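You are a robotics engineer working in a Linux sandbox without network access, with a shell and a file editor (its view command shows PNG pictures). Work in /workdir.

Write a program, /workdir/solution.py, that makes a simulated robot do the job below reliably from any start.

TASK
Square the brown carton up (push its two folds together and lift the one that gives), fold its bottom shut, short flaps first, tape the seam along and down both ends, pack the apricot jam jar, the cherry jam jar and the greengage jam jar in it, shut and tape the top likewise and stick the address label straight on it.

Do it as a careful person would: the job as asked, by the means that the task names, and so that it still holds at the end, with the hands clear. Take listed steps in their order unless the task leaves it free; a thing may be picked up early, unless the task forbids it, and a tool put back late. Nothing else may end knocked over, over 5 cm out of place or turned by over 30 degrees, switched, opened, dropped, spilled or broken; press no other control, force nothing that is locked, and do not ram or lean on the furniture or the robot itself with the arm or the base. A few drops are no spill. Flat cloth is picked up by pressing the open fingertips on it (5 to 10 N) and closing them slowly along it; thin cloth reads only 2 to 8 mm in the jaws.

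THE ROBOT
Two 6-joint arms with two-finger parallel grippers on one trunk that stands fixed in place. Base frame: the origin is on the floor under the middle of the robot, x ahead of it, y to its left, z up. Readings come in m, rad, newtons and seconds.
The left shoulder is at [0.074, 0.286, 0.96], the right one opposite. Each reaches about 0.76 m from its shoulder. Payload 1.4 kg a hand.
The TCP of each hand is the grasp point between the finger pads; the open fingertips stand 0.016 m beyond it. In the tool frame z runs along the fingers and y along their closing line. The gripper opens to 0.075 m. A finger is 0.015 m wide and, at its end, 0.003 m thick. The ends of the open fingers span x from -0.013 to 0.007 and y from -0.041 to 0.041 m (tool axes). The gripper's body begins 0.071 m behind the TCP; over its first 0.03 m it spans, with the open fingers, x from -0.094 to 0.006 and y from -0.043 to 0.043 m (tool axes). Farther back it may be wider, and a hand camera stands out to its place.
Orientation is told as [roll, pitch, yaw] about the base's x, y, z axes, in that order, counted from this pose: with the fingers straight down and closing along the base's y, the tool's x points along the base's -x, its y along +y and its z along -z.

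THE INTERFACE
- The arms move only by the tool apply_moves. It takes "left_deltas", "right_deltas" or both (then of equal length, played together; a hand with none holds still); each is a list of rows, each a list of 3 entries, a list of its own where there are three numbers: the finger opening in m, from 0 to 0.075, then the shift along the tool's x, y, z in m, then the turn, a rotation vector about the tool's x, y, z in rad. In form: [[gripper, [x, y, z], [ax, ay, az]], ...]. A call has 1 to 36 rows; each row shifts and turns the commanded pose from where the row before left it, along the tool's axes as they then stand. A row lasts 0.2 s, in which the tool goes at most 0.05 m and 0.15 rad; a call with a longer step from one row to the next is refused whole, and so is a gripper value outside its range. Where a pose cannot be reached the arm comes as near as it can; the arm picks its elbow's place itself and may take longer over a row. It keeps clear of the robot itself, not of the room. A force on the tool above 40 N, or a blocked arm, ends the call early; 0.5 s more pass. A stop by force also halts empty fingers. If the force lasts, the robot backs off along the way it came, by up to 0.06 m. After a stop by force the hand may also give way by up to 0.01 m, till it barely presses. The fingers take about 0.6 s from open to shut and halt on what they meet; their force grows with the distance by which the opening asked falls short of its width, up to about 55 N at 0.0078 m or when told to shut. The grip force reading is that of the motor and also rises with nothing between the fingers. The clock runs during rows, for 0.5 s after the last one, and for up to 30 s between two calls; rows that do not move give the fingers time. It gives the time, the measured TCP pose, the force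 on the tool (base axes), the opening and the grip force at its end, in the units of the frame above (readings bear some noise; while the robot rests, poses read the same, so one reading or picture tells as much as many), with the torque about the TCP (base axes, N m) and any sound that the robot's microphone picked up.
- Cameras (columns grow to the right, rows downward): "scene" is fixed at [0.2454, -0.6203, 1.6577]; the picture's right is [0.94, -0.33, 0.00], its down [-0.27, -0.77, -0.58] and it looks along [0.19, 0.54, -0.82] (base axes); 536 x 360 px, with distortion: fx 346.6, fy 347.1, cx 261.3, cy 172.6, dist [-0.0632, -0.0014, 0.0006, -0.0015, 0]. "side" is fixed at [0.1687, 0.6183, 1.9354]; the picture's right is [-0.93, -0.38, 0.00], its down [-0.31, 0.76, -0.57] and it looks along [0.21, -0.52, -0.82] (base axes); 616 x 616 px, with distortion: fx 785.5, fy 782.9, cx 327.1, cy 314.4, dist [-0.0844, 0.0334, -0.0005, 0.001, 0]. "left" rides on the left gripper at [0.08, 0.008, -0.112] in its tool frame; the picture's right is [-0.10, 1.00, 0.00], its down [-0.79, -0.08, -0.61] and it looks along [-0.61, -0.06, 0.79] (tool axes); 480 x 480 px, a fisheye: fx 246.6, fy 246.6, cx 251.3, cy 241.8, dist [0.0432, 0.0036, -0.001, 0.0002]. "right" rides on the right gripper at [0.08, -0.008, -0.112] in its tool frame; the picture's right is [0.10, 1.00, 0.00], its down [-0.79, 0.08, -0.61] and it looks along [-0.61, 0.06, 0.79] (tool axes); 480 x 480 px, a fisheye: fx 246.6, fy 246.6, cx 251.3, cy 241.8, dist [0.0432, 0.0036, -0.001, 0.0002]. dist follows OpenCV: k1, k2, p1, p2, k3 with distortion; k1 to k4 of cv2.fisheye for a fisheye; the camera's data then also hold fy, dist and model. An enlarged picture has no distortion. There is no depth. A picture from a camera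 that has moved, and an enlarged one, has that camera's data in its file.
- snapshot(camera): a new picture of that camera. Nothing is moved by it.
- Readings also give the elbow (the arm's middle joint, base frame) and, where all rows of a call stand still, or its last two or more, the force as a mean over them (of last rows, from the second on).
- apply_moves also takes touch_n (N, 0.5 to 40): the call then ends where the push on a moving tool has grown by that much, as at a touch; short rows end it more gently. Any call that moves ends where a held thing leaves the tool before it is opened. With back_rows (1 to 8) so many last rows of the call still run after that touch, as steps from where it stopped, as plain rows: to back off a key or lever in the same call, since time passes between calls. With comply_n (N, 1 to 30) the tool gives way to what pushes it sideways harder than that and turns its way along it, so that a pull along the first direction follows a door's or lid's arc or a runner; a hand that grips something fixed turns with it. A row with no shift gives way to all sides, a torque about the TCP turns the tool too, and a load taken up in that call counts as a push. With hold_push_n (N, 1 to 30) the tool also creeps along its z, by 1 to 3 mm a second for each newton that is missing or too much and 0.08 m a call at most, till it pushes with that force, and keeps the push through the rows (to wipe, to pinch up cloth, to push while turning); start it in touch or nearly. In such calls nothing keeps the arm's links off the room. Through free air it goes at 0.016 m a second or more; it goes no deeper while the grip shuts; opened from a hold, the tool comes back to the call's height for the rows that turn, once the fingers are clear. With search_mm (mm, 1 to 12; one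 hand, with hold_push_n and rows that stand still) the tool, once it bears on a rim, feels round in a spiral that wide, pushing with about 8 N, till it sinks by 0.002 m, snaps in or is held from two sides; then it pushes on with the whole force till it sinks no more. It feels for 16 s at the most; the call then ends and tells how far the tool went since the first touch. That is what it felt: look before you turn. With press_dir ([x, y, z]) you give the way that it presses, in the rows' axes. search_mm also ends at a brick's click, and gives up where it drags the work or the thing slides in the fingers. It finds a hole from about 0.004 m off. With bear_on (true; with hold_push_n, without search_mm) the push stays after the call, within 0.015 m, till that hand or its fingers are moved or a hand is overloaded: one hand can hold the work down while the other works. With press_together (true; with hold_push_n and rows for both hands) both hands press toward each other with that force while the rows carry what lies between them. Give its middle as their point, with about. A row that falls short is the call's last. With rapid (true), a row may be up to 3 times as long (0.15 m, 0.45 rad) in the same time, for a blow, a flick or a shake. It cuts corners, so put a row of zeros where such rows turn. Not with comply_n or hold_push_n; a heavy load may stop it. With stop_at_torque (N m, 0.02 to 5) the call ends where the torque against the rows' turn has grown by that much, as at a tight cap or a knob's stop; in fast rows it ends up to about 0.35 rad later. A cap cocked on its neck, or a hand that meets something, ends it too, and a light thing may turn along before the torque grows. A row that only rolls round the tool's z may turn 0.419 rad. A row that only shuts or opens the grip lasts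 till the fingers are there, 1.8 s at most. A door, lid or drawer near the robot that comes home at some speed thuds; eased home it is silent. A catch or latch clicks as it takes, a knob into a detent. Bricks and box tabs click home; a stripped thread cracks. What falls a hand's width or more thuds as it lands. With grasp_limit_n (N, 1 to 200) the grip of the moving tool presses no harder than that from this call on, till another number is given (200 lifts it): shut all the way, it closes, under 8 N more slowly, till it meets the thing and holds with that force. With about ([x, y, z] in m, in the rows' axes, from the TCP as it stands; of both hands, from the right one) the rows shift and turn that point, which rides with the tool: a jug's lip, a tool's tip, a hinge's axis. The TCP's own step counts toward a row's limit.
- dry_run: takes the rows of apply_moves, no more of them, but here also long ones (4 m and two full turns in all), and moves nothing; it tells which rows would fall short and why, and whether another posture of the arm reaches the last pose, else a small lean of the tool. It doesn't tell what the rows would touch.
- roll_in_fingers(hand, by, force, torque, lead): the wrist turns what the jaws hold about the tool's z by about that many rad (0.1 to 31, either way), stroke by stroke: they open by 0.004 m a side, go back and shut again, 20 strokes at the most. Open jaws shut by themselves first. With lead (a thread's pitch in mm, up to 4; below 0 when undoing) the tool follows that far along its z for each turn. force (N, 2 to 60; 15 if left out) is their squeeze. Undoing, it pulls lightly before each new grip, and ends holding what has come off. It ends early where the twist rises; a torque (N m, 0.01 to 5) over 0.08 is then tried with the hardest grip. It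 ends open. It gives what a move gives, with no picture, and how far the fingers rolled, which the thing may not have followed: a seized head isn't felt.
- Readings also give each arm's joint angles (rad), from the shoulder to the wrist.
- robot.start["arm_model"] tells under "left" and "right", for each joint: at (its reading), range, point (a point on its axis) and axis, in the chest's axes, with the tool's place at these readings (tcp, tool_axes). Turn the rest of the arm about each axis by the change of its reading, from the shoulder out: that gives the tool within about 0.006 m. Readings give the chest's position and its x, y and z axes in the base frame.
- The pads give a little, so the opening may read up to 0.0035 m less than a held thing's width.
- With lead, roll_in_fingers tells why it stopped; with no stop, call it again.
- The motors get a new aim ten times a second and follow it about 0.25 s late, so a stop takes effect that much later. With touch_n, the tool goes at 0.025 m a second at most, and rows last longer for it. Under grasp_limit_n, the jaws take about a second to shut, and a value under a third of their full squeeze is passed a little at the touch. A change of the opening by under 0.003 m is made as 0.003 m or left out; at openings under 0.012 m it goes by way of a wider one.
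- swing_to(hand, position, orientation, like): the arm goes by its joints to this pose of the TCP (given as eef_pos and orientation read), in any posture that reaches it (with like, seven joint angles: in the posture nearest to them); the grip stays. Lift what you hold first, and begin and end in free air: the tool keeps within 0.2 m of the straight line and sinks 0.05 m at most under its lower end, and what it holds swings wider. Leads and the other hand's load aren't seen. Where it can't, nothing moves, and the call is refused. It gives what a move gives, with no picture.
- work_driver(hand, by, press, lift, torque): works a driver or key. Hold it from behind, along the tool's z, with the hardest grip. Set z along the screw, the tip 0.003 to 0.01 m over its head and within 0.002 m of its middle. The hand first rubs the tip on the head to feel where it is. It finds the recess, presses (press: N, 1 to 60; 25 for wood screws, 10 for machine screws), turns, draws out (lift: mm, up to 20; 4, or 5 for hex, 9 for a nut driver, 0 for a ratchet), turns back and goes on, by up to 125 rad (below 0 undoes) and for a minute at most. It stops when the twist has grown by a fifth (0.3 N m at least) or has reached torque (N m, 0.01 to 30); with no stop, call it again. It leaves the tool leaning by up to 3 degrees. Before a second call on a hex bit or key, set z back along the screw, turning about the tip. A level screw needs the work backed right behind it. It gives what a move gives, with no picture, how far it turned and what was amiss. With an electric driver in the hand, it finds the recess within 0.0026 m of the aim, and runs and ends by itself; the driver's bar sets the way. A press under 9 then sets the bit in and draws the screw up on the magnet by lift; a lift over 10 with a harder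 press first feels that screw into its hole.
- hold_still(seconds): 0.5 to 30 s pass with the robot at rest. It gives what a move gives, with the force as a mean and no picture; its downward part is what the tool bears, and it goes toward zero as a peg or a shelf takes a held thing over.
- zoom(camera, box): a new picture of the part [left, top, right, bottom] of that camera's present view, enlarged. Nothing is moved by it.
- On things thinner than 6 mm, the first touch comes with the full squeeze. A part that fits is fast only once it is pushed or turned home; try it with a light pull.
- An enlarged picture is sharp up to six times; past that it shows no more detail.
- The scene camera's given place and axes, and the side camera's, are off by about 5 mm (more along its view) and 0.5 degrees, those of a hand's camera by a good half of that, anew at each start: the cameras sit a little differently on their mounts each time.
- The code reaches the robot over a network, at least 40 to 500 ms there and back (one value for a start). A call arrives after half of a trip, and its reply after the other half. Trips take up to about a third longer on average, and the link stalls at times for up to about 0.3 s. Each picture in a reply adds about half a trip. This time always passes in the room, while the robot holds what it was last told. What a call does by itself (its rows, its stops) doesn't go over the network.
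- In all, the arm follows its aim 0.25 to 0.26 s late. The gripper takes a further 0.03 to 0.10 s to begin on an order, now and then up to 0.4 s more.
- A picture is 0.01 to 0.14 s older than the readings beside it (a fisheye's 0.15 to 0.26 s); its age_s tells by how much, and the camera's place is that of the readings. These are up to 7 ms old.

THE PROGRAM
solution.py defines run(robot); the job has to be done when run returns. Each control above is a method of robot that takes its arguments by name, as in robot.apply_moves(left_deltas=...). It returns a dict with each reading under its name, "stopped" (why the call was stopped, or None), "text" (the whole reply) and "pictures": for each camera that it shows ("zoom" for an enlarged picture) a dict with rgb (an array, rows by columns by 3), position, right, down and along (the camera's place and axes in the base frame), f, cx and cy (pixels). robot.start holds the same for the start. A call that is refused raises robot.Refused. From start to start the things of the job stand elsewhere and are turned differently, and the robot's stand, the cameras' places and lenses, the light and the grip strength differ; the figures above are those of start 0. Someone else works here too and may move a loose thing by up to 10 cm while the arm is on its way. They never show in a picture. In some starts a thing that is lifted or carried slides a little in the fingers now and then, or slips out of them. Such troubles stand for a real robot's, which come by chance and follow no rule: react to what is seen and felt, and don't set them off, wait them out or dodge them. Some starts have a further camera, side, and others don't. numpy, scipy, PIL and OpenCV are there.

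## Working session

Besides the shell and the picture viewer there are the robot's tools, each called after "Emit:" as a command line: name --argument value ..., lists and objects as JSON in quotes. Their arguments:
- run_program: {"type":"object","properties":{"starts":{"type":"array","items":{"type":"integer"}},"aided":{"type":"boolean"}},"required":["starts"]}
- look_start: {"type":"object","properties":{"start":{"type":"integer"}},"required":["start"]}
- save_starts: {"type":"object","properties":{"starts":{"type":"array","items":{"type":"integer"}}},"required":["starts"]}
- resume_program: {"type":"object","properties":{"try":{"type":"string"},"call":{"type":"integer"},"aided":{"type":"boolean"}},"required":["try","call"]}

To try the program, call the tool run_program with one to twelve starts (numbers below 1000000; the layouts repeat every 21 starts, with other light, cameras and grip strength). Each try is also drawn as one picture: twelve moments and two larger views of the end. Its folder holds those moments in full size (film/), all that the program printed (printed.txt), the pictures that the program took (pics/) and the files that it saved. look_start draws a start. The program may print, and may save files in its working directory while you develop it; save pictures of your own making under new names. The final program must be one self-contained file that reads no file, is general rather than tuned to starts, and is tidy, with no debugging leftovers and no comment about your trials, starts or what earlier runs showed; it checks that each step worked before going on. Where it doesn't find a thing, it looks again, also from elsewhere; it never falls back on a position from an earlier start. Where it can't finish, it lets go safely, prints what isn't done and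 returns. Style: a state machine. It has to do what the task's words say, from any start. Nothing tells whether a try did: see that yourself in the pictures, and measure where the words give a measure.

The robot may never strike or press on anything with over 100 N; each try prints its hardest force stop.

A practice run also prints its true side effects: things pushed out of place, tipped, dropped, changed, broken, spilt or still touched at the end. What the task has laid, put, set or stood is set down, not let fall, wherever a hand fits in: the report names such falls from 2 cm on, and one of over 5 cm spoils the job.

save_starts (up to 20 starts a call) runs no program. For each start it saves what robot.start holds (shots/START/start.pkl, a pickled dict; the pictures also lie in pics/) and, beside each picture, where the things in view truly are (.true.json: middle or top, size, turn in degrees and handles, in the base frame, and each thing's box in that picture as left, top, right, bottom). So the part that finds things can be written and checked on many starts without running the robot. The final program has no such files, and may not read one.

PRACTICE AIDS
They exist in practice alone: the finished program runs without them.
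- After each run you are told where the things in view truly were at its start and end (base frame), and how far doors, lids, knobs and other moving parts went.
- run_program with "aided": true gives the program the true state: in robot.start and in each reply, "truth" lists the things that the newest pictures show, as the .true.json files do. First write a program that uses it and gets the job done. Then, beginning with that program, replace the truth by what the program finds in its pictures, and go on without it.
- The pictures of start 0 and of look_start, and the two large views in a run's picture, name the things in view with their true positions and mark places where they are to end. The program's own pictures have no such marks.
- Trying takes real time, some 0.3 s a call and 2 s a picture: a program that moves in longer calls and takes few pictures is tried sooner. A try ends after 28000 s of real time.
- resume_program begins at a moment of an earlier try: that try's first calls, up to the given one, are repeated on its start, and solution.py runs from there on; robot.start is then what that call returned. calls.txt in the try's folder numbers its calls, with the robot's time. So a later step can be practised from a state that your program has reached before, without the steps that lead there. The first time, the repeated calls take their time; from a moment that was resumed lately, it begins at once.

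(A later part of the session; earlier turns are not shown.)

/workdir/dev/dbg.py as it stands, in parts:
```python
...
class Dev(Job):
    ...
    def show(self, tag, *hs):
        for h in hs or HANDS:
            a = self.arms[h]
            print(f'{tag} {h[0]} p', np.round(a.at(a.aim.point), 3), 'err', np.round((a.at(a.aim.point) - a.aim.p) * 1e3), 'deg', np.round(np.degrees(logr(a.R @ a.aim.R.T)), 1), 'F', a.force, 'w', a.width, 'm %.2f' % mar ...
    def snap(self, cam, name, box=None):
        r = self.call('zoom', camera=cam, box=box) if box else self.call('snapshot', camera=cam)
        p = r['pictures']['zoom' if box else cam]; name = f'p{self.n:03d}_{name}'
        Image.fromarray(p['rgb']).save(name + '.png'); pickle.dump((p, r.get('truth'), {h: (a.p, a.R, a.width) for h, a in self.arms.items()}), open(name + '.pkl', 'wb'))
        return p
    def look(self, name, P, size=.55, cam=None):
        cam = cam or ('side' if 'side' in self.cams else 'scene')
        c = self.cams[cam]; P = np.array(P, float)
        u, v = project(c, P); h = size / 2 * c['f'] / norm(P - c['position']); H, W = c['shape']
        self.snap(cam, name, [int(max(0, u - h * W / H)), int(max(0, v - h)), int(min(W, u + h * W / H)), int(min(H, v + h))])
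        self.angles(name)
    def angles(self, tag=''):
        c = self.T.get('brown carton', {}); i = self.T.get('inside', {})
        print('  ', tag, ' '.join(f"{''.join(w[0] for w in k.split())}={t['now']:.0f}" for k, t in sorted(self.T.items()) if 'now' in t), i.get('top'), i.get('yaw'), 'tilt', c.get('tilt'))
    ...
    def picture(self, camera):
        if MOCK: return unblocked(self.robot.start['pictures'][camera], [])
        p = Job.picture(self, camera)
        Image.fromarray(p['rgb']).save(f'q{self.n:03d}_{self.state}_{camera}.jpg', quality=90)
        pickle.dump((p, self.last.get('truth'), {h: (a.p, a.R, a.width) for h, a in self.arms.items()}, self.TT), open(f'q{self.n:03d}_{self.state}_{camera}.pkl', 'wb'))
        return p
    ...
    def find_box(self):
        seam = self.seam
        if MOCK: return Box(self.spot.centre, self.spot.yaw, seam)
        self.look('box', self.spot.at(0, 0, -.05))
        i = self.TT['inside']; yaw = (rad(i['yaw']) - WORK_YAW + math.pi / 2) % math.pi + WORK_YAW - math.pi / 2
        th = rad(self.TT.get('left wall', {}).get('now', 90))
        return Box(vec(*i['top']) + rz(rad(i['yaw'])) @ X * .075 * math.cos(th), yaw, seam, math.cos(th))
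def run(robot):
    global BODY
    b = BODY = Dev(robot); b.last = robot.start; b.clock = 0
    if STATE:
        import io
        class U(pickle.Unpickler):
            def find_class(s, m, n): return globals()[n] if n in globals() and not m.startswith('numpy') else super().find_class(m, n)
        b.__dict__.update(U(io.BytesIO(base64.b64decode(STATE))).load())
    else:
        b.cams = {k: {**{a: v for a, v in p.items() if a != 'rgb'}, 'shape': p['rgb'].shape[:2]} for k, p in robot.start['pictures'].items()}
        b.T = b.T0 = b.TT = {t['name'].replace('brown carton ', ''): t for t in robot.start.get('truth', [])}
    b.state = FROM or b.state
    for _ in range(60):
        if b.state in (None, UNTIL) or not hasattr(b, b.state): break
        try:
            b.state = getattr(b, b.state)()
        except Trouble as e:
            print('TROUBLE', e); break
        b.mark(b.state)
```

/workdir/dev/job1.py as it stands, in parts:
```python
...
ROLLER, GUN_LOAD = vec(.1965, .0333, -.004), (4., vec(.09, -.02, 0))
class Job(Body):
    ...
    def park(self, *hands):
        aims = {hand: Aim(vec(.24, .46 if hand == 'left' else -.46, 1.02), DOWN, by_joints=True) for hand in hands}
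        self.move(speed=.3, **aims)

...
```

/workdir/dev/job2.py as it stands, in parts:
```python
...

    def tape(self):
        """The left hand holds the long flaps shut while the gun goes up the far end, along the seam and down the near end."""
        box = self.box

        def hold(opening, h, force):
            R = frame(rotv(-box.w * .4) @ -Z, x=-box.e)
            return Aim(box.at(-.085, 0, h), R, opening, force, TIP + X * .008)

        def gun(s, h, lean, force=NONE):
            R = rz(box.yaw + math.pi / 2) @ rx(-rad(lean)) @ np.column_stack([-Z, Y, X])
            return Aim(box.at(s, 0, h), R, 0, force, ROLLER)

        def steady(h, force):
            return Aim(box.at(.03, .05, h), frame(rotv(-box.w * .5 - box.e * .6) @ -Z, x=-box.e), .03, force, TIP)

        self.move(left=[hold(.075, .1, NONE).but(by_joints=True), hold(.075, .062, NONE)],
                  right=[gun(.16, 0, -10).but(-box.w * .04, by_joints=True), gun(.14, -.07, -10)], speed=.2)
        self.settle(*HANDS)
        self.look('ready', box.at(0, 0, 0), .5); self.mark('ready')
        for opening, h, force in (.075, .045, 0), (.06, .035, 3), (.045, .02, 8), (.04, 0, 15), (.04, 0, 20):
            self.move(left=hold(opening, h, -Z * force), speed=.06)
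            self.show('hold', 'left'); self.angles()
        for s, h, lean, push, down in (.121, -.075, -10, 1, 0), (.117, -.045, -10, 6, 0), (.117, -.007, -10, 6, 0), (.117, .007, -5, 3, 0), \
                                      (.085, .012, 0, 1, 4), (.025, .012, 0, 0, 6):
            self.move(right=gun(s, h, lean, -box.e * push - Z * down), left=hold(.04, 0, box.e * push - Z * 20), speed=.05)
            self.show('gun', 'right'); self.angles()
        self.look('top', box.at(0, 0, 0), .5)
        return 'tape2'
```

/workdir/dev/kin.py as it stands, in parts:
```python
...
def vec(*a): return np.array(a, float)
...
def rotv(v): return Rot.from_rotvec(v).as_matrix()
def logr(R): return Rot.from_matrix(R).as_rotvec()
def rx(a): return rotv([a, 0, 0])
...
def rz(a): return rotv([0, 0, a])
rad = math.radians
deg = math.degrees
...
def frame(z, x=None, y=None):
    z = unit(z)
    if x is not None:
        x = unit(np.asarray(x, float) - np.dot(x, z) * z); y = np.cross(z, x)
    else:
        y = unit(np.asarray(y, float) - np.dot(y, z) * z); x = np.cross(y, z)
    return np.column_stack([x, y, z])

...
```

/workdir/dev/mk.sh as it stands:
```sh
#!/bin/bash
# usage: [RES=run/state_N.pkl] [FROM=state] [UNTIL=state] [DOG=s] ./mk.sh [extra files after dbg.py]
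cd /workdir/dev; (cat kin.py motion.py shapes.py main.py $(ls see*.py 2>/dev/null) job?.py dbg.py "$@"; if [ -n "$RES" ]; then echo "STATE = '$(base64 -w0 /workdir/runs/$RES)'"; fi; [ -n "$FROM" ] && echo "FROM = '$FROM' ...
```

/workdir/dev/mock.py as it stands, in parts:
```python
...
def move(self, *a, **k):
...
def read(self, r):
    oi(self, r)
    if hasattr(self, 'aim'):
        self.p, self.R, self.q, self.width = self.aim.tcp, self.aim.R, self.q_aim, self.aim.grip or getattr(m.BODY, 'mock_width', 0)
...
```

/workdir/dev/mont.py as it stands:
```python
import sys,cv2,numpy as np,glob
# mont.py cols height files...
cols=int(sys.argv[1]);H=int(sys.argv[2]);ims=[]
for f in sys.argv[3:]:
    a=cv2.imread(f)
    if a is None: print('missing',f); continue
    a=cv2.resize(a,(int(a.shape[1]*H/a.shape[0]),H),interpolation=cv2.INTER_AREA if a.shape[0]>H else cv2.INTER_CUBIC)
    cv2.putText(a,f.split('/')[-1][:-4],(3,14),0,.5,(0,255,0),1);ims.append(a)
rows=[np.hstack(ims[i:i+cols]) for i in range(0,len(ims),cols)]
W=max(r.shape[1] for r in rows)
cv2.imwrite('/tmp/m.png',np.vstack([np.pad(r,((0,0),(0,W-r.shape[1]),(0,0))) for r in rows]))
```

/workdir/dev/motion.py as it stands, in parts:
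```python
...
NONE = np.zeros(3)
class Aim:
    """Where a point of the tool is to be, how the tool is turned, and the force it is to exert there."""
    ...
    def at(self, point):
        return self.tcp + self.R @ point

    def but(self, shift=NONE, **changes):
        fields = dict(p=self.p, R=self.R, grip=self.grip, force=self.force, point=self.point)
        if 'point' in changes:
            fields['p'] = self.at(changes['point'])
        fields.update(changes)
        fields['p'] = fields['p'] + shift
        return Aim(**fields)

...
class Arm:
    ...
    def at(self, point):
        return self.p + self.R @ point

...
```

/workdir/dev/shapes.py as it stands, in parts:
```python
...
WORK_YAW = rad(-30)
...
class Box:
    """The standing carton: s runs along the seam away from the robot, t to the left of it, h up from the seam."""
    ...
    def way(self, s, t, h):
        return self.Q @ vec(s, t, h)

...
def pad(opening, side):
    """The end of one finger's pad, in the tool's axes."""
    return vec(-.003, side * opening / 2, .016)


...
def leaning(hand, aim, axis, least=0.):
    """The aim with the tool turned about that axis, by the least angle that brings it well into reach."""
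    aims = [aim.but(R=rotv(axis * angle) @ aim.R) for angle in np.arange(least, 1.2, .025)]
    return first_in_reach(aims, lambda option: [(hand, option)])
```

View /tmp/m.png

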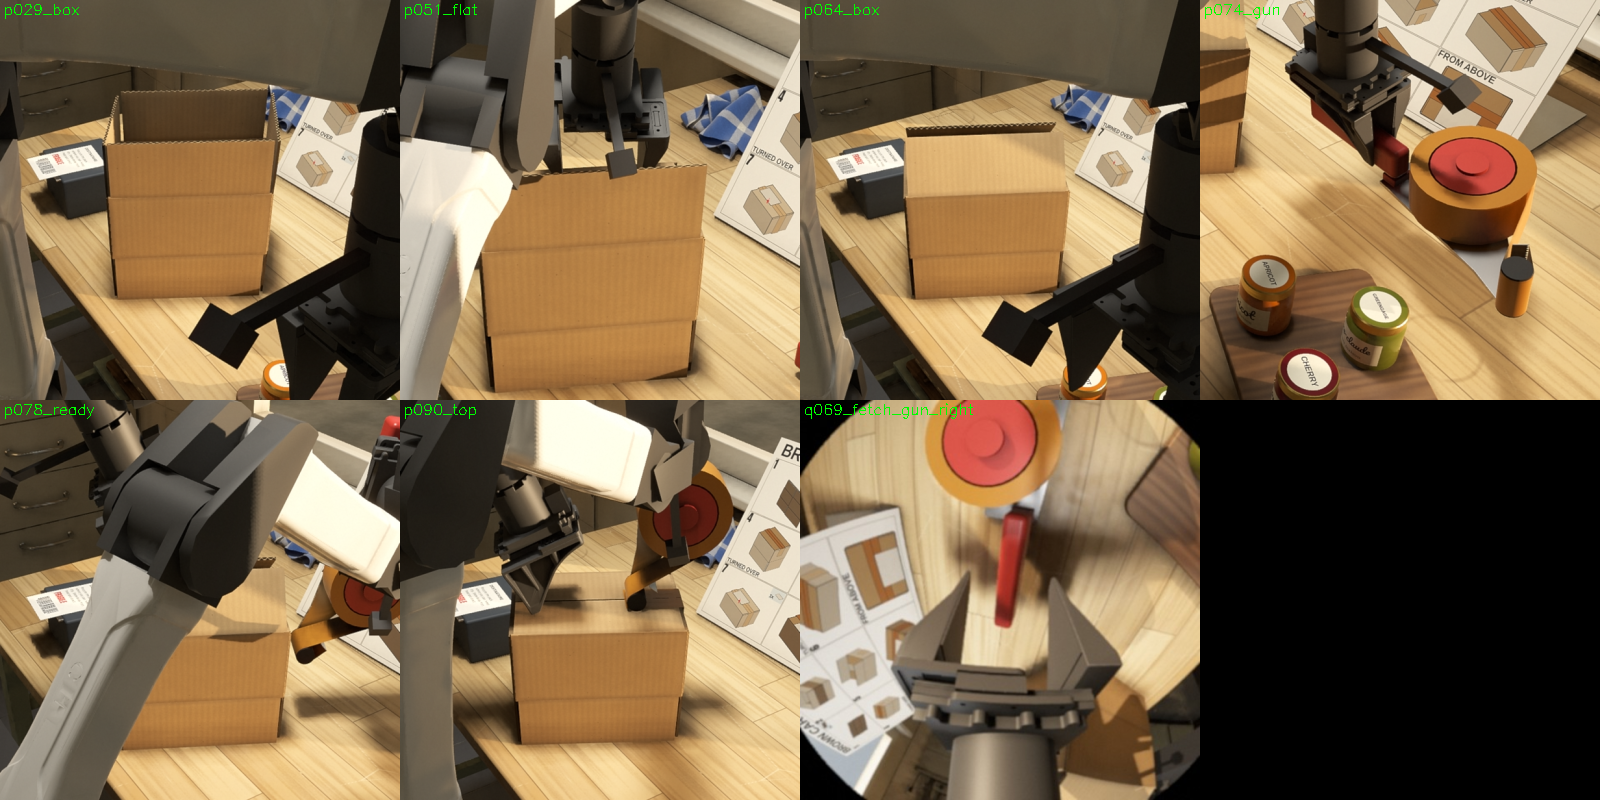

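```bash
cd /workdir/dev
python3 - <<'E'
s=open('job2.py').read()
a=s.index("        def gun(s, h"); b=s.index("        self.move(left=[hold(.075, .1")
s=s[:a]+'''        gun = self.roller
'''+s[b:]
s=s.replace('''    def tape(self):''','''    def roller(self, s, h, lean, force=NONE):
        """The right hand with the gun's roller over the seam's line and its handle leaning that many degrees ahead."""
        R = rz(self.box.yaw + math.pi / 2) @ rx(-rad(lean)) @ np.column_stack([-Z, Y, X])
        return Aim(self.box.at(s, 0, h), R, 0, force, ROLLER)

    def tape(self):''')
s=s.replace("(.085, .012, 0, 1, 4), (.025, .012, 0, 0, 6)","(.085, .012, 0, 2.5, 4), (.025, .012, 0, 2.5, 6)")
s+='''
    def tape2(self):
        box, gun = self.box, self.roller

        def steady(t, h, force=NONE):
            R = frame(rotv(-box.w * .35 - box.e * .6) @ -Z, x=-box.e)
            return Aim(box.at(.02, t, h), R, .05, force, pad(.05, -1))

        lifted = self.left.aim.but(Z * .035, force=NONE)
        self.move(left=[lifted, lifted.but(box.way(0, .09, .01), R=rotv(-box.e * .4) @ lifted.R), steady(.1, .035), steady(.055, .015)], speed=.15)
        self.move(left=[steady(.055, 0, -Z * 3), steady(.055, 0, -Z * 12)], speed=.06)
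        self.show('steady'); self.look('steady', box.at(0, 0, 0), .5)
        for s, h, lean, push, down in (-.05, .012, 10, 2.5, 6), (-.095, .012, 30, 2, 5), (-.112, .008, 42, 0, 4), (-.117, -.008, 46, -3, 3), \\
                                      (-.117, -.03, 48, -4.5, 2.5), (-.117, -.058, 50, -4.5, 2.5), (-.117, -.058, 36, -3, 1), (-.117, -.058, 24, -2, 0):
            self.move(right=gun(s, h, lean, -box.e * push - Z * down), left=steady(.055, 0, box.e * push * .6 - Z * 12), speed=.05)
            self.show('gun'); self.angles()
        self.look('cut', box.at(-.1, 0, 0), .5, 'scene')
        self.move(right=[gun(-.135, -.05, 24), gun(-.14, .04, 15), gun(-.1, .06, 0).but(-box.w * .05)],
                  left=[steady(.055, 0, -Z * 8), steady(.06, .02), steady(.12, .06)], speed=.12)
        self.park('left')
        return 'return_gun'

    def return_gun(self):
        """Lays the gun down where it was."""
        grip = self.gun_grip.but(grip=0)
        over = leaning('right', grip.but(vec(-.06, 0, .14)), -Y)
        self.move(right=self.roller(.16, .06, 0).but(-self.box.w * .08, by_joints=True), speed=.2)
        self.move(right=[over.but(by_joints=True), leaning('right', grip.but(Z * .03), -Y)], speed=.2)
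        self.move(right=grip.but(Z * .004), speed=.05)
        self.right.load = None
        self.move(right=grip, speed=.05)
        self.show('laid', 'right')
        self.move(right=grip.but(grip=.05), rest=2)
        self.move(right=[grip.but(grip.R[:, 2] * -.05, grip=.05), over.but(grip=.05)], speed=.12)
        self.park('right')
        self.look('gunback', grip.p, .45); print(self.T.get('red tape gun'))
        self.look('taped', self.box.at(0, 0, -.03), .35, 'scene'); self.look('taped', self.box.at(0, 0, -.03), .35)
        return 'turn_over' if self.end == 'bottom' else 'label'
'''
open('job2.py','w').write(s)
s=open('dbg.py').read()
a=s.index("        i = self.TT['inside']; yaw = (rad"); b=s.index("def run(robot):")
s=s[:a]+'''        self.snap('scene', 'boxs'); T = {**self.T}; self.snap('side' if 'side' in self.cams else 'scene', 'boxs'); T.update(self.T)
        f = T.get('brown carton'); th = rad(T.get('left wall', T.get('right wall', {})).get('now', 90))
        yaw0 = rad((f or T.get('back wall') or T['inside'])['yaw']); yaw = (yaw0 - WORK_YAW + math.pi / 2) % math.pi + WORK_YAW - math.pi / 2
        if 'inside' in T: c = vec(*T['inside']['top']) + rz(yaw0) @ X * .075 * math.cos(th)
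        elif 'left wall' in T and 'right wall' in T: c = (vec(*T['left wall']['centre']) + T['right wall']['centre']) / 2
        else: c = (vec(*f['centre']) + T['back wall']['centre']) / 2
        print('box', c, deg(yaw), deg(th))
        return Box(c, yaw, seam, math.cos(th))
'''+s[b:]
open('dbg.py','w').write(s)
E
UNTIL=turn_over ./mk.sh; timeout 300 python3 mock.py 0 11 7 10 2>&1 | grep -v "fold_short\|lean\|None"
```

```text
ok
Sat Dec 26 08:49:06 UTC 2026
--- start 0
spot [ 0.451 -0.02   0.74 ]
!!! NEAR tape:712 ('left', 'LEAD')  -2mm
!!! NEAR tape:716 ('left', 'LEAD')  -1mm
!!! MARGIN tape2:729 left -0.02 [ 0.25  1.19  0.24  1.5   0.9  -0.09] [0.521 0.077 0.941]
!!! NEAR tape2:729 ('GUARD',)  -0mm
!!! NEAR tape2:734 ('right', '~carton') blade 2mm
!!! NEAR tape2:734 ('right', '~carton') blade -4mm
!!! NEAR tape2:734 ('right', '~carton') blade -9mm
!!! MARGIN tape2:737 left -0.20 [ 0.2   1.15  0.24  1.59  0.89 -0.16] [0.536 0.103 0.971]
!!! NEAR tape2:737 ('right', '~carton') blade 3mm
!!! MARGIN park:469 left -0.05 [ 0.14  1.07  0.34  1.58  0.94 -0.19] [0.516 0.142 0.969]
!!! NEAR return_gun:748 ('right', '~table') roll 4mm
wall 3 s
sim time 209
--- start 11
spot [ 0.45   -0.0065  0.74  ]
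!!! NEAR tape:712 ('left', 'LEAD')  -1mm
!!! MARGIN tape2:729 left -0.00 [ 0.23  1.19  0.24  1.52  0.9  -0.12] [0.52  0.09  0.941]
!!! NEAR tape2:729 ('GUARD',)  -1mm
!!! NEAR tape2:734 ('right', '~carton') blade 2mm
!!! NEAR tape2:734 ('right', '~carton') blade -4mm
!!! NEAR tape2:734 ('right', '~carton') blade -9mm
!!! MARGIN tape2:737 left -0.19 [ 0.17  1.14  0.24  1.61  0.89 -0.19] [0.535 0.116 0.971]
!!! NEAR tape2:737 ('right', '~carton') blade 3mm
!!! MARGIN park:469 left -0.07 [ 0.12  1.06  0.34  1.6   0.94 -0.22] [0.515 0.154 0.97 ]
!!! NEAR return_gun:748 ('right', '~table') roll 5mm
wall 3 s
sim time 209
--- start 7
spot [0.45  0.011 0.74 ]
!!! MARGIN tape2:729 left 0.01 [ 0.2   1.12  0.37  1.48  0.89 -0.16] [0.52  0.108 0.941]
!!! NEAR tape2:729 ('GUARD',)  -2mm
!!! NEAR tape2:734 ('right', '~carton') blade 2mm
!!! NEAR tape2:734 ('right', '~carton') blade -4mm
!!! NEAR tape2:734 ('right', '~carton') blade -9mm
!!! MARGIN tape2:737 left -0.19 [ 0.14  1.14  0.24  1.64  0.88 -0.23] [0.535 0.134 0.971]
!!! NEAR tape2:737 ('right', '~carton') blade 3mm
!!! MARGIN park:469 left -0.09 [ 0.09  1.06  0.34  1.63  0.93 -0.26] [0.514 0.169 0.97 ]
!!! NEAR return_gun:748 ('right', '~table') roll 5mm
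wall 3 s
sim time 210
--- start 10
spot [0.491 0.06  0.74 ]
!!! NEAR fetch_gun:689 ('right', '~table') roll 6mm
!!! NEAR tape:712 ('left', 'LEAD')  -1mm
!!! MARGIN tape2:729 left -0.29 [ 0.09  1.21  0.24  1.61  0.88 -0.3 ] [0.561 0.157 0.941]
!!! NEAR tape2:729 ('GUARD',)  -4mm
!!! MARGIN tape2:730 left -0.10 [ 0.15  1.24  0.24  1.53  0.89 -0.22] [0.543 0.126 0.92 ]
!!! NEAR tape2:730 ('left', 'LEAD')  -1mm
!!! MARGIN tape2:734 left -0.08 [ 0.15  1.25  0.24  1.52  0.89 -0.22] [0.543 0.126 0.911]
!!! NEAR tape2:734 ('left', 'LEAD')  -1mm
!!! NEAR tape2:734 ('right', '~carton') blade 2mm
!!! NEAR tape2:734 ('right', '~carton') blade -4mm
!!! NEAR tape2:734 ('right', '~carton') blade -9mm
!!! MARGIN tape2:737 left -0.50 [ 0.04  1.17  0.24  1.69  0.88 -0.36] [0.576 0.183 0.971]
!!! NEAR tape2:737 ('right', '~carton') blade 3mm
!!! MARGIN park:469 left -0.14 [-0.    1.09  0.34  1.67  0.93 -0.38] [0.516 0.214 0.957]
!!! NEAR return_gun:748 ('right', '~table') roll 1mm
wall 3 s
sim time 211
```

```bash
cd /workdir/dev; python3 - <<'E'
s=open('job2.py').read()
s=s.replace('''            R = frame(rotv(-box.w * .35 - box.e * .6) @ -Z, x=-box.e)
            return Aim(box.at(.02, t, h), R, .05, force, pad(.05, -1))''','''            R = frame(rotv(-box.e * .6) @ -Z, x=-box.e)
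            return leaning('left', Aim(box.at(-.015, t, h), R, .05, force, pad(.05, -1)), -box.w, .4)''')
s=s.replace("lifted.but(box.way(0, .09, .01), R=rotv(-box.e * .4) @ lifted.R), steady(.1, .035)","lifted.but(box.way(0, .07, .01), R=rotv(-box.e * .5) @ lifted.R), steady(.07, .035)")
s=s.replace("steady(.06, .02), steady(.12, .06)]","steady(.06, .02), steady(.09, .05).but(box.e * -.03)]")
open('job2.py','w').write(s)
E
UNTIL=turn_over ./mk.sh; timeout 300 python3 mock.py 0 11 7 10 2>&1 | grep -v "fold_short\|lean\|None\|blade";  RES=072_start11/state_90.pkl UNTIL=turn_over DOG=500 ./mk.sh
```

```text
ok
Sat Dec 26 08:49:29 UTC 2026
--- start 0
spot [ 0.451 -0.02   0.74 ]
!!! NEAR tape:712 ('left', 'LEAD')  -2mm
!!! NEAR tape:716 ('left', 'LEAD')  -1mm
!!! NEAR tape2:729 ('GUARD',)  -0mm
!!! NEAR return_gun:748 ('right', '~table') roll 4mm
wall 3 s
sim time 208
--- start 11
spot [ 0.45   -0.0065  0.74  ]
!!! NEAR tape:712 ('left', 'LEAD')  -1mm
!!! NEAR tape2:729 ('GUARD',)  -1mm
!!! NEAR return_gun:748 ('right', '~table') roll 5mm
wall 3 s
sim time 208
--- start 7
spot [0.45  0.011 0.74 ]
!!! NEAR tape2:729 ('GUARD',)  -2mm
!!! NEAR return_gun:748 ('right', '~table') roll 5mm
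wall 3 s
sim time 209
--- start 10
spot [0.491 0.06  0.74 ]
!!! NEAR fetch_gun:689 ('right', '~table') roll 6mm
!!! NEAR tape:712 ('left', 'LEAD')  -1mm
!!! NEAR tape2:729 ('GUARD',)  -4mm
!!! NEAR tape2:734 ('arms',) Lupper-Rhandle(+7) -1mm
!!! NEAR return_gun:748 ('right', '~table') roll 1mm
wall 3 s
sim time 211
ok
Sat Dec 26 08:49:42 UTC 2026
```

```bash
cd /workdir/dev; python3 - <<'E'
s=open('job2.py').read()
s=s.replace("lifted = self.left.aim.but(Z * .035, force=NONE)","lifted = self.left.aim.but(box.way(-.02, 0, .03), force=NONE)")
s=s.replace("self.move(left=[lifted, lifted.but(box.way(0, .07, .01)","self.move(left=[self.left.aim.but(force=-Z * 3), lifted, lifted.but(box.way(0, .07, .01)")
s=s.replace("(.025, .012, 0, 2.5, 6)","(.035, .012, -5, 2.5, 6)")
open('job2.py','w').write(s)
E
UNTIL=turn_over ./mk.sh; timeout 300 python3 mock.py 11 10 2>&1 | grep -v "fold_short\|lean\|None\|blade";  RES=072_start11/state_90.pkl UNTIL=turn_over DOG=500 ./mk.sh
```

```text
ok
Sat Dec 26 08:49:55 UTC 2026
--- start 11
spot [ 0.45   -0.0065  0.74  ]
!!! NEAR tape:712 ('left', 'LEAD')  -1mm
!!! NEAR return_gun:748 ('right', '~table') roll 5mm
wall 3 s
sim time 209
--- start 10
spot [0.491 0.06  0.74 ]
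!!! NEAR fetch_gun:689 ('right', '~table') roll 6mm
!!! NEAR tape:712 ('left', 'LEAD')  -1mm
!!! NEAR tape2:734 ('arms',) Lupper-Rhandle(+7) -1mm
!!! NEAR return_gun:748 ('right', '~table') roll 1mm
wall 3 s
sim time 211
ok
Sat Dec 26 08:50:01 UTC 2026
```

Emit:
resume_program --try "072_start11" --call 90 --aided true

```text
start 11: the program ran to its end; ended at 235 s after 24 calls; force stops 0; side effects: none; picture: runs/073_start11/film.png
truly, at the start (base frame, m): brown carton middle [0.415, 0.065, 0.742], turned -86.0 degrees; apricot jam jar middle [0.379, -0.288, 0.782], turned -112.0 degrees; brown carton inside top [0.373, 0.062, 0.818], turned -86.0 degrees; cherry jam jar middle [0.338, -0.39, 0.782], turned -112.0 degrees; greengage jam jar middle [0.438, -0.371, 0.782], turned -112.0 degrees; address label middle [0.373, 0.281, 0.815], turned -97.0 degrees; brown carton right bottom flap middle [0.346, -0.12, 0.744], turned to -0.0 degrees (shut 90.0, open 0.0); brown carton back bottom flap middle [0.34, -0.091, 0.751], turned to 0.0 degrees (shut 90.0, open 0.0); brown carton right wall middle [0.429, -0.114, 0.744], turned to 2.0 degrees (shut 90.0, open 0.0); label feeder middle [0.399, 0.278, 0.777], turned -97.0 degrees; brown carton back wall middle [0.426, -0.084, 0.751], turned to 178.0 degrees (shut 90.0, open 0.0); jam board middle [0.396, -0.354, 0.746], turned -112.0 degrees; brown carton right top flap middle [0.511, -0.108, 0.744], turned to -0.0 degrees (shut 90.0, open 0.0); brown carton back top flap middle [0.512, -0.077, 0.751], turned to 0.0 degrees (shut 90.0, open 0.0); brown carton front bottom flap middle [0.328, 0.059, 0.742], turned to 0.0 degrees (shut 90.0, open 0.0); brown carton left bottom flap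 middle [0.33, 0.089, 0.748], turned to 0.0 degrees (shut 90.0, open 0.0)
truly, at the end (base frame, m): brown carton middle [0.406, -0.037, 0.864], turned -29.0 degrees; apricot jam jar middle [0.379, -0.288, 0.782], turned -112.0 degrees; brown carton inside top [0.444, 0.03, 0.906], turned -29.0 degrees; cherry jam jar middle [0.338, -0.39, 0.782], turned -112.0 degrees; greengage jam jar middle [0.438, -0.371, 0.782], turned -112.0 degrees; address label middle [0.373, 0.281, 0.815], turned -97.0 degrees; jam board middle [0.396, -0.354, 0.746], turned -112.0 degrees; label feeder middle [0.399, 0.278, 0.777], turned -97.0 degrees; brown carton left wall middle [0.351, 0.083, 0.864], turned to 90.1 degrees (shut 90.0, open 0.0); brown carton left bottom flap middle [0.384, 0.064, 0.908], turned to 89.9 degrees (shut 90.0, open 0.0)
truly, parts that move: brown carton right bottom flap turns from 90 (shut) to 0 (open) degrees: -0 at the start, -1.4 to 96.4 on the way, 89.9 at the end; brown carton back bottom flap turns from 90 (shut) to 0 (open) degrees: 0 at the start, -0.5 to 90.3 on the way, 90.2 at the end; brown carton right wall turns from 90 (shut) to 0 (open) degrees: 2 at the start, 2 to 92.3 on the way, 90.1 at the end; brown carton back wall turns from 90 (shut) to 0 (open) degrees: 178 at the start, 87.7 to 178 on the way, 89.9 at the end; brown carton right top flap turns from 90 (shut) to 0 (open) degrees: -0 at the start, -0 to 1.2 on the way, 1.1 at the end; brown carton back top flap turns from 90 (shut) to 0 (open) degrees: 0 at the start, -2.3 to 2.7 on the way, -0.1 at the end; brown carton front bottom flap turns from 90 (shut) to 0 (open) degrees: 0 at the start, 0 to 90.3 on the way, 90.1 at the end; brown carton left bottom flap turns from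 90 (shut) to 0 (open) degrees: 0 at the start, 0 to 100.3 on the way, 89.9 at the end
 0.5 0.6] F [-1.2  1.8 14.6] w 0.0506 m 0.50
gun r p [0.323 0.063 0.886] err [-37.  -2. -40.] deg [-2.5  7.2  3. ] F [-0.2 -0.3 -2.7] w 0.0218 m 0.83
    bbf=90 btf=-2 bw=90 fbf=90 lbf=90 ltf=1 lw=90 rbf=90 rw=90 [0.442, 0.028, 0.906] -29.0 tilt 90
gun l p [0.454 0.075 0.915] err [-2.  1.  1.] deg [0.6 0.6 0.5] F [ 0.2  2.4 16.8] w 0.0506 m 0.50
gun r p [0.326 0.061 0.882] err [-19. -12. -40.] deg [-4.1  5.1  0.5] F [-0.1  0.1 -3.5] w 0.0218 m 0.77
    bbf=90 btf=-2 bw=90 fbf=90 lbf=90 ltf=1 lw=90 rbf=90 rw=90 [0.442, 0.028, 0.906] -29.0 tilt 90
gun l p [0.454 0.075 0.915] err [-3.  1.  1.] deg [0.7 0.7 0.6] F [ 0.9  1.4 16.8] w 0.0505 m 0.50
gun r p [0.332 0.063 0.877] err [ -9. -13. -29.] deg [-3.4  3.2 -0.4] F [-3.5  0.7 -2.8] w 0.0218 m 0.72
    bbf=90 btf=-2 bw=90 fbf=90 lbf=90 ltf=1 lw=90 rbf=90 rw=90 [0.442, 0.028, 0.906] -29.0 tilt 90
gun l p [0.453 0.075 0.915] err [-3.  1.  1.] deg [0.7 0.8 0.6] F [ 1.5  0.6 16.1] w 0.0505 m 0.50
gun r p [0.335 0.066 0.862] err [ -6. -10. -22.] deg [-2.5  2.4 -0.2] F [-3.5  1.7 -3.6] w 0.0218 m 0.64
    bbf=90 btf=-2 bw=90 fbf=90 lbf=90 ltf=1 lw=90 rbf=90 rw=90 [0.442, 0.028, 0.906] -29.0 tilt 90
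gun l p [0.453 0.075 0.915] err [-3.  1.  1.] deg [0.7 0.8 0.6] F [ 0.9  1.6 15.6] w 0.0505 m 0.50
gun r p [0.334 0.066 0.835] err [ -6. -10. -21.] deg [-2.4  2.2 -0.3] F [-3.6  2.6 -2.7] w 0.0218 m 0.48
    bbf=90 btf=-2 bw=90 fbf=90 lbf=90 ltf=1 lw=90 rbf=90 rw=90 [0.442, 0.028, 0.906] -29.0 tilt 90
gun l p [0.454 0.075 0.915] err [-3.  1.  1.] deg [0.6 0.7 0.5] F [ 0.4  1.3 15.8] w 0.0505 m 0.50
gun r p [0.338 0.076 0.85 ] err [-2. -0. -6.] deg [-0.4 -0.3  0.4] F [-3.7  2.1 -5. ] w 0.0218 m 0.63
    bbf=90 btf=-2 bw=90 fbf=90 lbf=90 ltf=1 lw=90 rbf=90 rw=90 [0.443, 0.028, 0.906] -29.0 tilt 90
gun l p [0.454 0.075 0.915] err [-3.  1.  1.] deg [0.6 0.7 0.5] F [ 1.   1.9 16. ] w 0.0505 m 0.50
gun r p [0.339 0.088 0.864] err [-2. 12.  8.] deg [ 2.6 -0.8  0.5] F [-3.9  1.9 -4.1] w 0.0218 m 0.66
    bbf=90 btf=-2 bw=90 fbf=90 lbf=90 ltf=1 lw=90 rbf=90 rw=90 [0.443, 0.028, 0.906] -29.0 tilt 90
   cut bbf=90 btf=-2 bw=90 fbf=90 lbf=90 ltf=1 lw=90 rbf=90 rtf=1 rw=90 None None tilt 90
== mark return_gun call 104 t=215.7
laid r p [ 0.602 -0.245  0.767] err [ 1. -0.  2.] deg [ 0.2 -0.2  0.1] F [-0.3  1.8  3.5] w 0.0218 m 0.23
   gunback lbf=90 lw=90 None None tilt 90
None
   taped lbf=90 lw=90 [0.444, 0.03, 0.906] -29.0 tilt 90
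   taped lbf=90 lw=90 [0.444, 0.03, 0.906] -29.0 tilt 90
== mark turn_over call 114 t=233.8
wall 141 s
```

```bash
cd /workdir/runs/073_start11; head -24 printed.txt | cut -c1-200; python3 ../../dev/mont.py 3 500 p*.png
```

```text
steady l p [0.455 0.077 0.916] err [-2.  2.  2.] deg [1.2 0.3 0.4] F [ 0.1  3.3 14.7] w 0.0505 m 0.50
steady r p [0.481 0.001 0.922] err [17. -6. -4.] deg [-0.9 -2.6 -1.1] F [ 2.6 -0.3  1.1] w 0.0218 m 0.87
   steady bbf=90 btf=-1 bw=90 fbf=90 lbf=90 ltf=1 lw=90 rbf=90 rw=90 [0.443, 0.029, 0.906] -29.0 tilt 90
[94] None ['heard: rip, rip']
gun l p [0.454 0.075 0.915] err [-2.  1.  1.] deg [0.7 0.4 0.5] F [-0.3  3.2 18.1] w 0.0506 m 0.50
gun r p [0.381 0.055 0.921] err [-18.  12.  -5.] deg [1.4 2.7 2.1] F [1.6 1.  1.2] w 0.0218 m 0.97
    bbf=90 btf=-2 bw=90 fbf=90 lbf=90 ltf=1 lw=90 rbf=90 rw=90 [0.443, 0.028, 0.906] -29.0 tilt 90
[95] None ['heard: rip, snap']
gun l p [0.454 0.075 0.915] err [-2.  1.  1.] deg [0.7 0.5 0.6] F [-1.2  1.8 14.6] w 0.0506 m 0.50
gun r p [0.323 0.063 0.886] err [-37.  -2. -40.] deg [-2.5  7.2  3. ] F [-0.2 -0.3 -2.7] w 0.0218 m 0.83
    bbf=90 btf=-2 bw=90 fbf=90 lbf=90 ltf=1 lw=90 rbf=90 rw=90 [0.442, 0.028, 0.906] -29.0 tilt 90
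gun l p [0.454 0.075 0.915] err [-2.  1.  1.] deg [0.6 0.6 0.5] F [ 0.2  2.4 16.8] w 0.0506 m 0.50
gun r p [0.326 0.061 0.882] err [-19. -12. -40.] deg [-4.1  5.1  0.5] F [-0.1  0.1 -3.5] w 0.0218 m 0.77
    bbf=90 btf=-2 bw=90 fbf=90 lbf=90 ltf=1 lw=90 rbf=90 rw=90 [0.442, 0.028, 0.906] -29.0 tilt 90
gun l p [0.454 0.075 0.915] err [-3.  1.  1.] deg [0.7 0.7 0.6] F [ 0.9  1.4 16.8] w 0.0505 m 0.50
gun r p [0.332 0.063 0.877] err [ -9. -13. -29.] deg [-3.4  3.2 -0.4] F [-3.5  0.7 -2.8] w 0.0218 m 0.72
    bbf=90 btf=-2 bw=90 fbf=90 lbf=90 ltf=1 lw=90 rbf=90 rw=90 [0.442, 0.028, 0.906] -29.0 tilt 90
gun l p [0.453 0.075 0.915] err [-3.  1.  1.] deg [0.7 0.8 0.6] F [ 1.5  0.6 16.1] w 0.0505 m 0.50
gun r p [0.335 0.066 0.862] err [ -6. -10. -22.] deg [-2.5  2.4 -0.2] F [-3.5  1.7 -3.6] w 0.0218 m 0.64
    bbf=90 btf=-2 bw=90 fbf=90 lbf=90 ltf=1 lw=90 rbf=90 rw=90 [0.442, 0.028, 0.906] -29.0 tilt 90
gun l p [0.453 0.075 0.915] err [-3.  1.  1.] deg [0.7 0.8 0.6] F [ 0.9  1.6 15.6] w 0.0505 m 0.50
gun r p [0.334 0.066 0.835] err [ -6. -10. -21.] deg [-2.4  2.2 -0.3] F [-3.6  2.6 -2.7] w 0.0218 m 0.48
    bbf=90 btf=-2 bw=90 fbf=90 lbf=90 ltf=1 lw=90 rbf=90 rw=90 [0.442, 0.028, 0.906] -29.0 tilt 90
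gun l p [0.454 0.075 0.915] err [-3.  1.  1.] deg [0.6 0.7 0.5] F [ 0.4  1.3 15.8] w 0.0505 m 0.50
```

View /tmp/m.png

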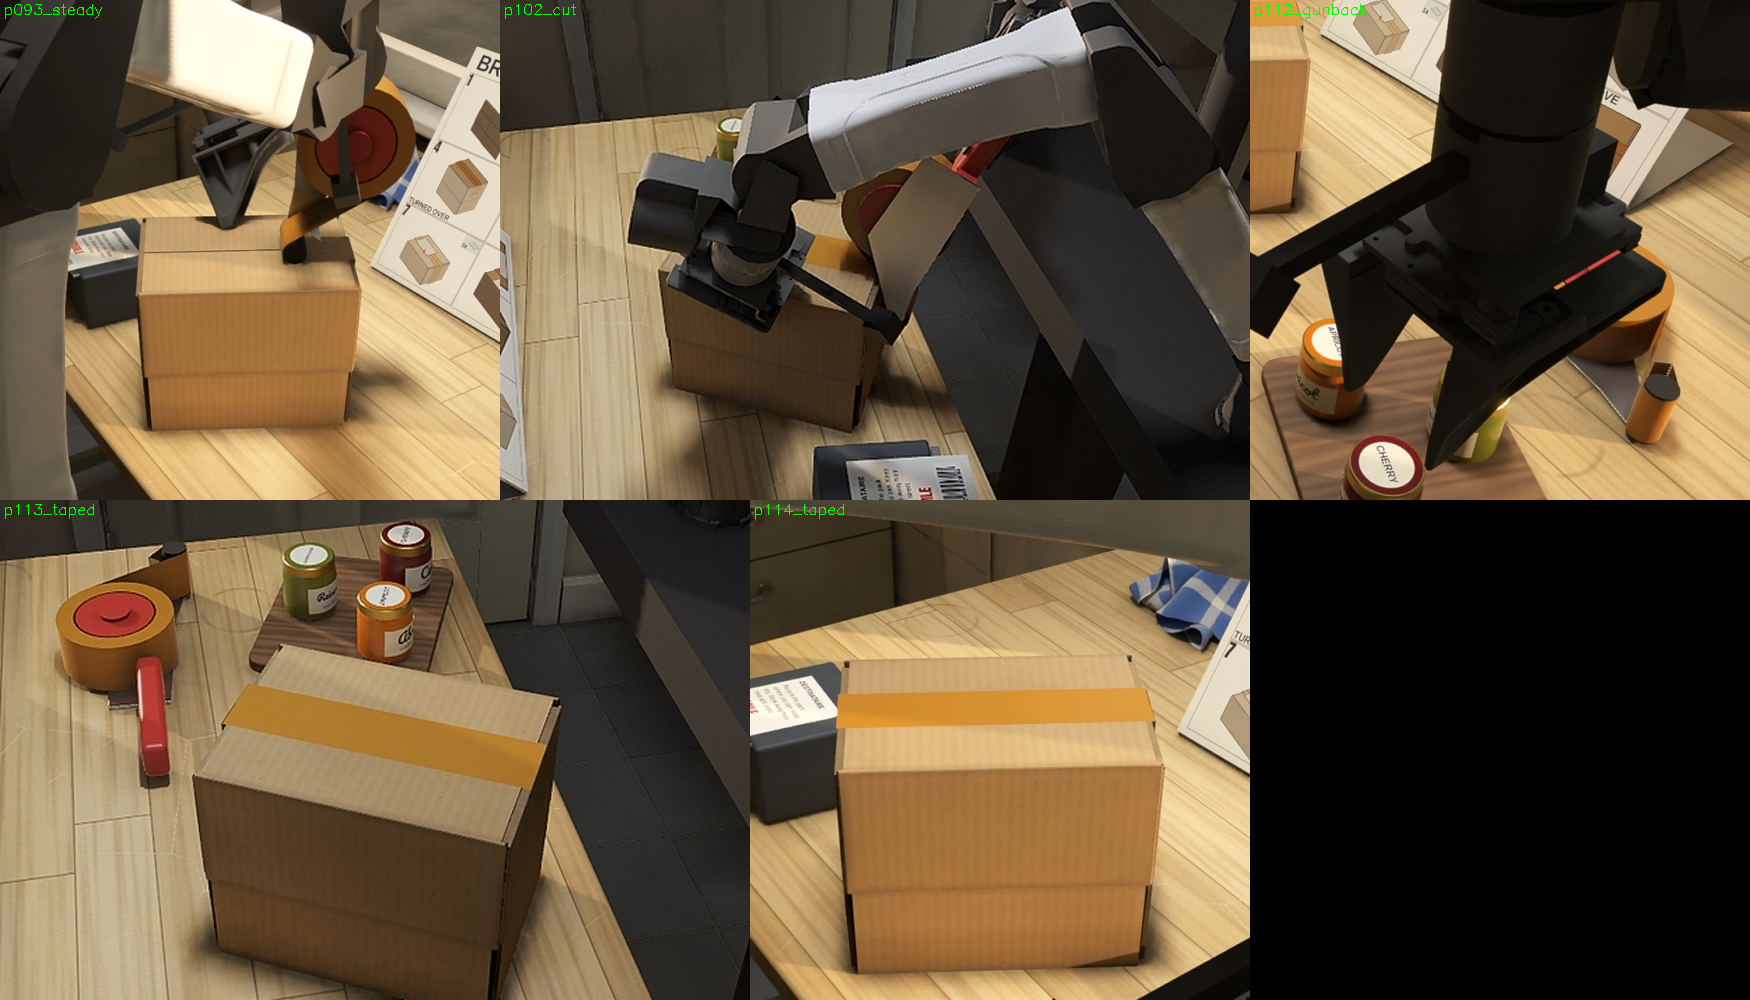

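```bash
cd /workdir/dev; python3 - <<'E'
s=open('job2.py').read()
a=s.index("        for s, h, lean, push, down in (-.05, .012, 10"); b=s.index("        self.look('cut'")
s=s[:a]+'''        trim = NONE
        for s, h, lean, push, down in (-.01, .012, 10, 1.2, 6), (-.05, .012, 35, 1.2, 6), (-.075, .012, 54, 1.2, 5), (-.097, .012, 54, 1.2, 4), \\
                                      (-.112, .008, 54, 0, 3), (-.117, -.006, 54, -3, 1.5), (-.117, -.03, 54, -4.5, 1.2), \\
                                      (-.117, -.058, 54, -4.5, 1.2), (-.117, -.058, 38, -3, 0), (-.117, -.058, 24, -2, 0):
            aim = gun(s, h, lean, -box.e * push - Z * down)
            self.move(right=aim.but(trim), left=steady(.055, 0, box.e * push * .6 - Z * 12), speed=.05)
            miss = self.right.at(ROLLER) - aim.p
            trim = trim - .6 * sum(way * (miss @ way) for way in (box.w, box.e if h > 0 else Z))
            print('gun', s, h, lean, 'miss', np.round(box.Q.T @ miss * 1e3), 'trim', np.round(box.Q.T @ trim * 1e3), 'lean err %.1f' % deg(logr(self.right.R @ aim.R.T) @ -box.w), box.Q.T @ self.right.force)
'''+s[b:]
s=s.replace("self.look('taped', self.box.at(0, 0, -.03), .35)","self.move(left=Aim(self.box.at(-.17, 0, .05), frame(self.box.way(1, 0, -1), x=-Z), .075, by_joints=True)); self.picture('left'); self.park('left')")
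s=s.replace("(.085, .012, 0, 2.5, 4), (.035, .012, -5, 2.5, 6)","(.085, .012, 0, 2, 4), (.035, .012, -5, 1.2, 6)")
open('job2.py','w').write(s)
E
UNTIL=turn_over ./mk.sh; timeout 300 python3 mock.py 11 10 0 2>&1 | grep -v "fold_short\|lean\|None\|blade";  RES=072_start11/state_90.pkl UNTIL=turn_over DOG=500 ./mk.sh
```

```text
ok
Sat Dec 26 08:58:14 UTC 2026
--- start 11
spot [ 0.45   -0.0065  0.74  ]
!!! NEAR tape:712 ('left', 'LEAD')  -1mm
!!! NEAR return_gun:753 ('right', '~table') roll 5mm
wall 3 s
sim time 218
--- start 10
spot [0.491 0.06  0.74 ]
!!! NEAR fetch_gun:689 ('right', '~table') roll 6mm
!!! NEAR tape:712 ('left', 'LEAD')  -1mm
!!! NEAR tape2:737 ('GUARD',)  5mm
!!! NEAR tape2:737 ('arms',) Lupper-Rhandle(+7) 5mm
!!! NEAR tape2:737 ('arms',) Lupper-Rhandle(+7) -1mm
!!! NEAR tape2:737 ('arms',) Lupper-Rhandle(+7) -5mm
!!! NEAR return_gun:753 ('right', '~table') roll 1mm
wall 3 s
sim time 220
--- start 0
spot [ 0.451 -0.02   0.74 ]
!!! NEAR tape:712 ('left', 'LEAD')  -2mm
!!! NEAR tape:716 ('left', 'LEAD')  -1mm
!!! NEAR return_gun:753 ('right', '~table') roll 4mm
wall 3 s
sim time 219
ok
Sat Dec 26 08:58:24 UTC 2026
```

Emit:
resume_program --try "072_start11" --call 90 --aided true

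```text
start 11: the program ran to its end; ended at 245 s after 28 calls; force stops 0; side effects: none; picture: runs/074_start11/film.png
truly, at the start (base frame, m): brown carton middle [0.415, 0.065, 0.742], turned -86.0 degrees; apricot jam jar middle [0.379, -0.288, 0.782], turned -112.0 degrees; brown carton inside top [0.373, 0.062, 0.818], turned -86.0 degrees; cherry jam jar middle [0.338, -0.39, 0.782], turned -112.0 degrees; greengage jam jar middle [0.438, -0.371, 0.782], turned -112.0 degrees; address label middle [0.373, 0.281, 0.815], turned -97.0 degrees; brown carton right bottom flap middle [0.346, -0.12, 0.744], turned to -0.0 degrees (shut 90.0, open 0.0); brown carton back bottom flap middle [0.34, -0.091, 0.751], turned to 0.0 degrees (shut 90.0, open 0.0); brown carton right wall middle [0.429, -0.114, 0.744], turned to 2.0 degrees (shut 90.0, open 0.0); label feeder middle [0.399, 0.278, 0.777], turned -97.0 degrees; brown carton back wall middle [0.426, -0.084, 0.751], turned to 178.0 degrees (shut 90.0, open 0.0); jam board middle [0.396, -0.354, 0.746], turned -112.0 degrees; brown carton right top flap middle [0.511, -0.108, 0.744], turned to -0.0 degrees (shut 90.0, open 0.0); brown carton back top flap middle [0.512, -0.077, 0.751], turned to 0.0 degrees (shut 90.0, open 0.0); brown carton front bottom flap middle [0.328, 0.059, 0.742], turned to 0.0 degrees (shut 90.0, open 0.0); brown carton left bottom flap middle [0.33, 0.089, 0.748], turned to 0.0 degrees (shut 90.0, open 0.0)
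truly, at the end (base frame, m): brown carton middle [0.407, -0.035, 0.864], turned -29.0 degrees; apricot jam jar middle [0.379, -0.288, 0.782], turned -112.0 degrees; brown carton inside top [0.445, 0.031, 0.906], turned -29.0 degrees; cherry jam jar middle [0.338, -0.39, 0.782], turned -112.0 degrees; greengage jam jar middle [0.438, -0.371, 0.782], turned -112.0 degrees; address label middle [0.373, 0.281, 0.815], turned -97.0 degrees; jam board middle [0.396, -0.354, 0.746], turned -112.0 degrees; label feeder middle [0.399, 0.278, 0.777], turned -97.0 degrees; brown carton left wall middle [0.351, 0.084, 0.864], turned to 90.0 degrees (shut 90.0, open 0.0); brown carton left bottom flap middle [0.385, 0.065, 0.908], turned to 90.0 degrees (shut 90.0, open 0.0)
truly, parts that move: brown carton right bottom flap turns from 90 (shut) to 0 (open) degrees: -0 at the start, -0 to 90 on the way, 90 at the end; brown carton back bottom flap turns from 90 (shut) to 0 (open) degrees: 0 at the start, 0 to 90.3 on the way, 90.3 at the end; brown carton right wall turns from 90 (shut) to 0 (open) degrees: 2 at the start, 2 to 90.1 on the way, 90 at the end; brown carton back wall turns from 90 (shut) to 0 (open) degrees: 178 at the start, 89.9 to 178 on the way, 90 at the end; brown carton right top flap turns from 90 (shut) to 0 (open) degrees: -0 at the start, -0 to 1.1 on the way, 1.1 at the end; brown carton back top flap turns from 90 (shut) to 0 (open) degrees: 0 at the start, -1.7 to 0.9 on the way, 0.9 at the end; brown carton front bottom flap turns from 90 (shut) to 0 (open) degrees: 0 at the start, 0 to 90.3 on the way, 90.2 at the end; brown carton left bottom flap turns from 90 (shut) to 0 (open) degrees: 0 at the start, 0 to 90 on the way, 90 at the end
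steady l p [0.455 0.077 0.916] err [-2.  2.  2.] deg [1.2 0.3 0.4] F [ 0.1  3.3 14.7] w 0.0505 m 0.50
steady r p [0.481 0.001 0.922] err [17. -6. -4.] deg [-0.9 -2.6 -1.1] F [ 2.6 -0.3  1.1] w 0.0218 m 0.87
   steady bbf=90 btf=-1 bw=90 fbf=90 lbf=90 ltf=1 lw=90 rbf=90 rw=90 [0.443, 0.029, 0.906] -29.0 tilt 90
[94] None ['heard: rip']
gun -0.01 0.012 10 miss [-7.  3. -5.] trim [ 4. -2.  0.] lean err -1.1 [1.1485 2.466  0.7   ]
[95] None ['heard: rip, rip']
gun -0.05 0.012 35 miss [-5. -2. -7.] trim [ 7. -1.  0.] lean err -1.7 [0.6617 1.2815 1.    ]
[96] None ['heard: rip, rip']
gun -0.075 0.012 54 miss [-1.  2. -8.] trim [ 7. -2.  0.] lean err -1.2 [-0.4963 -0.9611  2.5   ]
[97] None ['heard: rip']
gun -0.097 0.012 54 miss [ 2.  1. -7.] trim [ 6. -2.  0.] lean err -0.5 [ 0.6882 -1.4479 -1.1   ]
gun -0.112 0.008 54 miss [ 9. -4. -2.] trim [ 1. -0.  0.] lean err 0.5 [ 0.9696 -1.7492 -1.4   ]
gun -0.117 -0.006 54 miss [27. -9. 12.] trim [ 1.  5. -7.] lean err 3.7 [ 0.7387  0.5238 -0.6   ]
gun -0.117 -0.03 54 miss [42. -1. 36.] trim [  1.   5. -29.] lean err 7.7 [-0.8641  0.3213  2.1   ]
[101] None ['heard: rip']
gun -0.117 -0.058 54 miss [52. 12. 62.] trim [  1.  -2. -66.] lean err 12.4 [-1.8757 -1.154   7.8   ]
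gun -0.117 -0.058 38 miss [56. 41. 64.] trim [   1.  -26. -104.] lean err 11.2 [-0.4753  0.6512  6.5   ]
gun -0.117 -0.058 24 miss [59. 48. 48.] trim [   1.  -55. -133.] lean err 16.9 [-3.4615 -3.8624 18.4   ]
   cut bbf=90 btf=-0 bw=90 fbf=90 lbf=90 ltf=1 lw=90 rbf=90 rw=90 [0.444, 0.03, 0.906] -29.0 tilt 90
== mark return_gun call 106 t=219.7
[107] None ['heard: snap']
laid r p [ 0.606 -0.251  0.772] err [ 4. -6.  7.] deg [-1.9 -1.2  0.9] F [0.1 0.8 1.7] w 0.0218 m 0.23
   gunback lbf=90 lw=90 [0.445, 0.031, 0.906] -29.0 tilt 90
None
   taped lbf=90 lw=90 [0.445, 0.031, 0.906] -29.0 tilt 90
== mark turn_over call 118 t=244.7
wall 166 s
```

```bash
cd /workdir/runs/074_start11; python3 ../../dev/mont.py 3 500 p*cut.png p*taped.png q*.jpg
```

```text
(no output)
```

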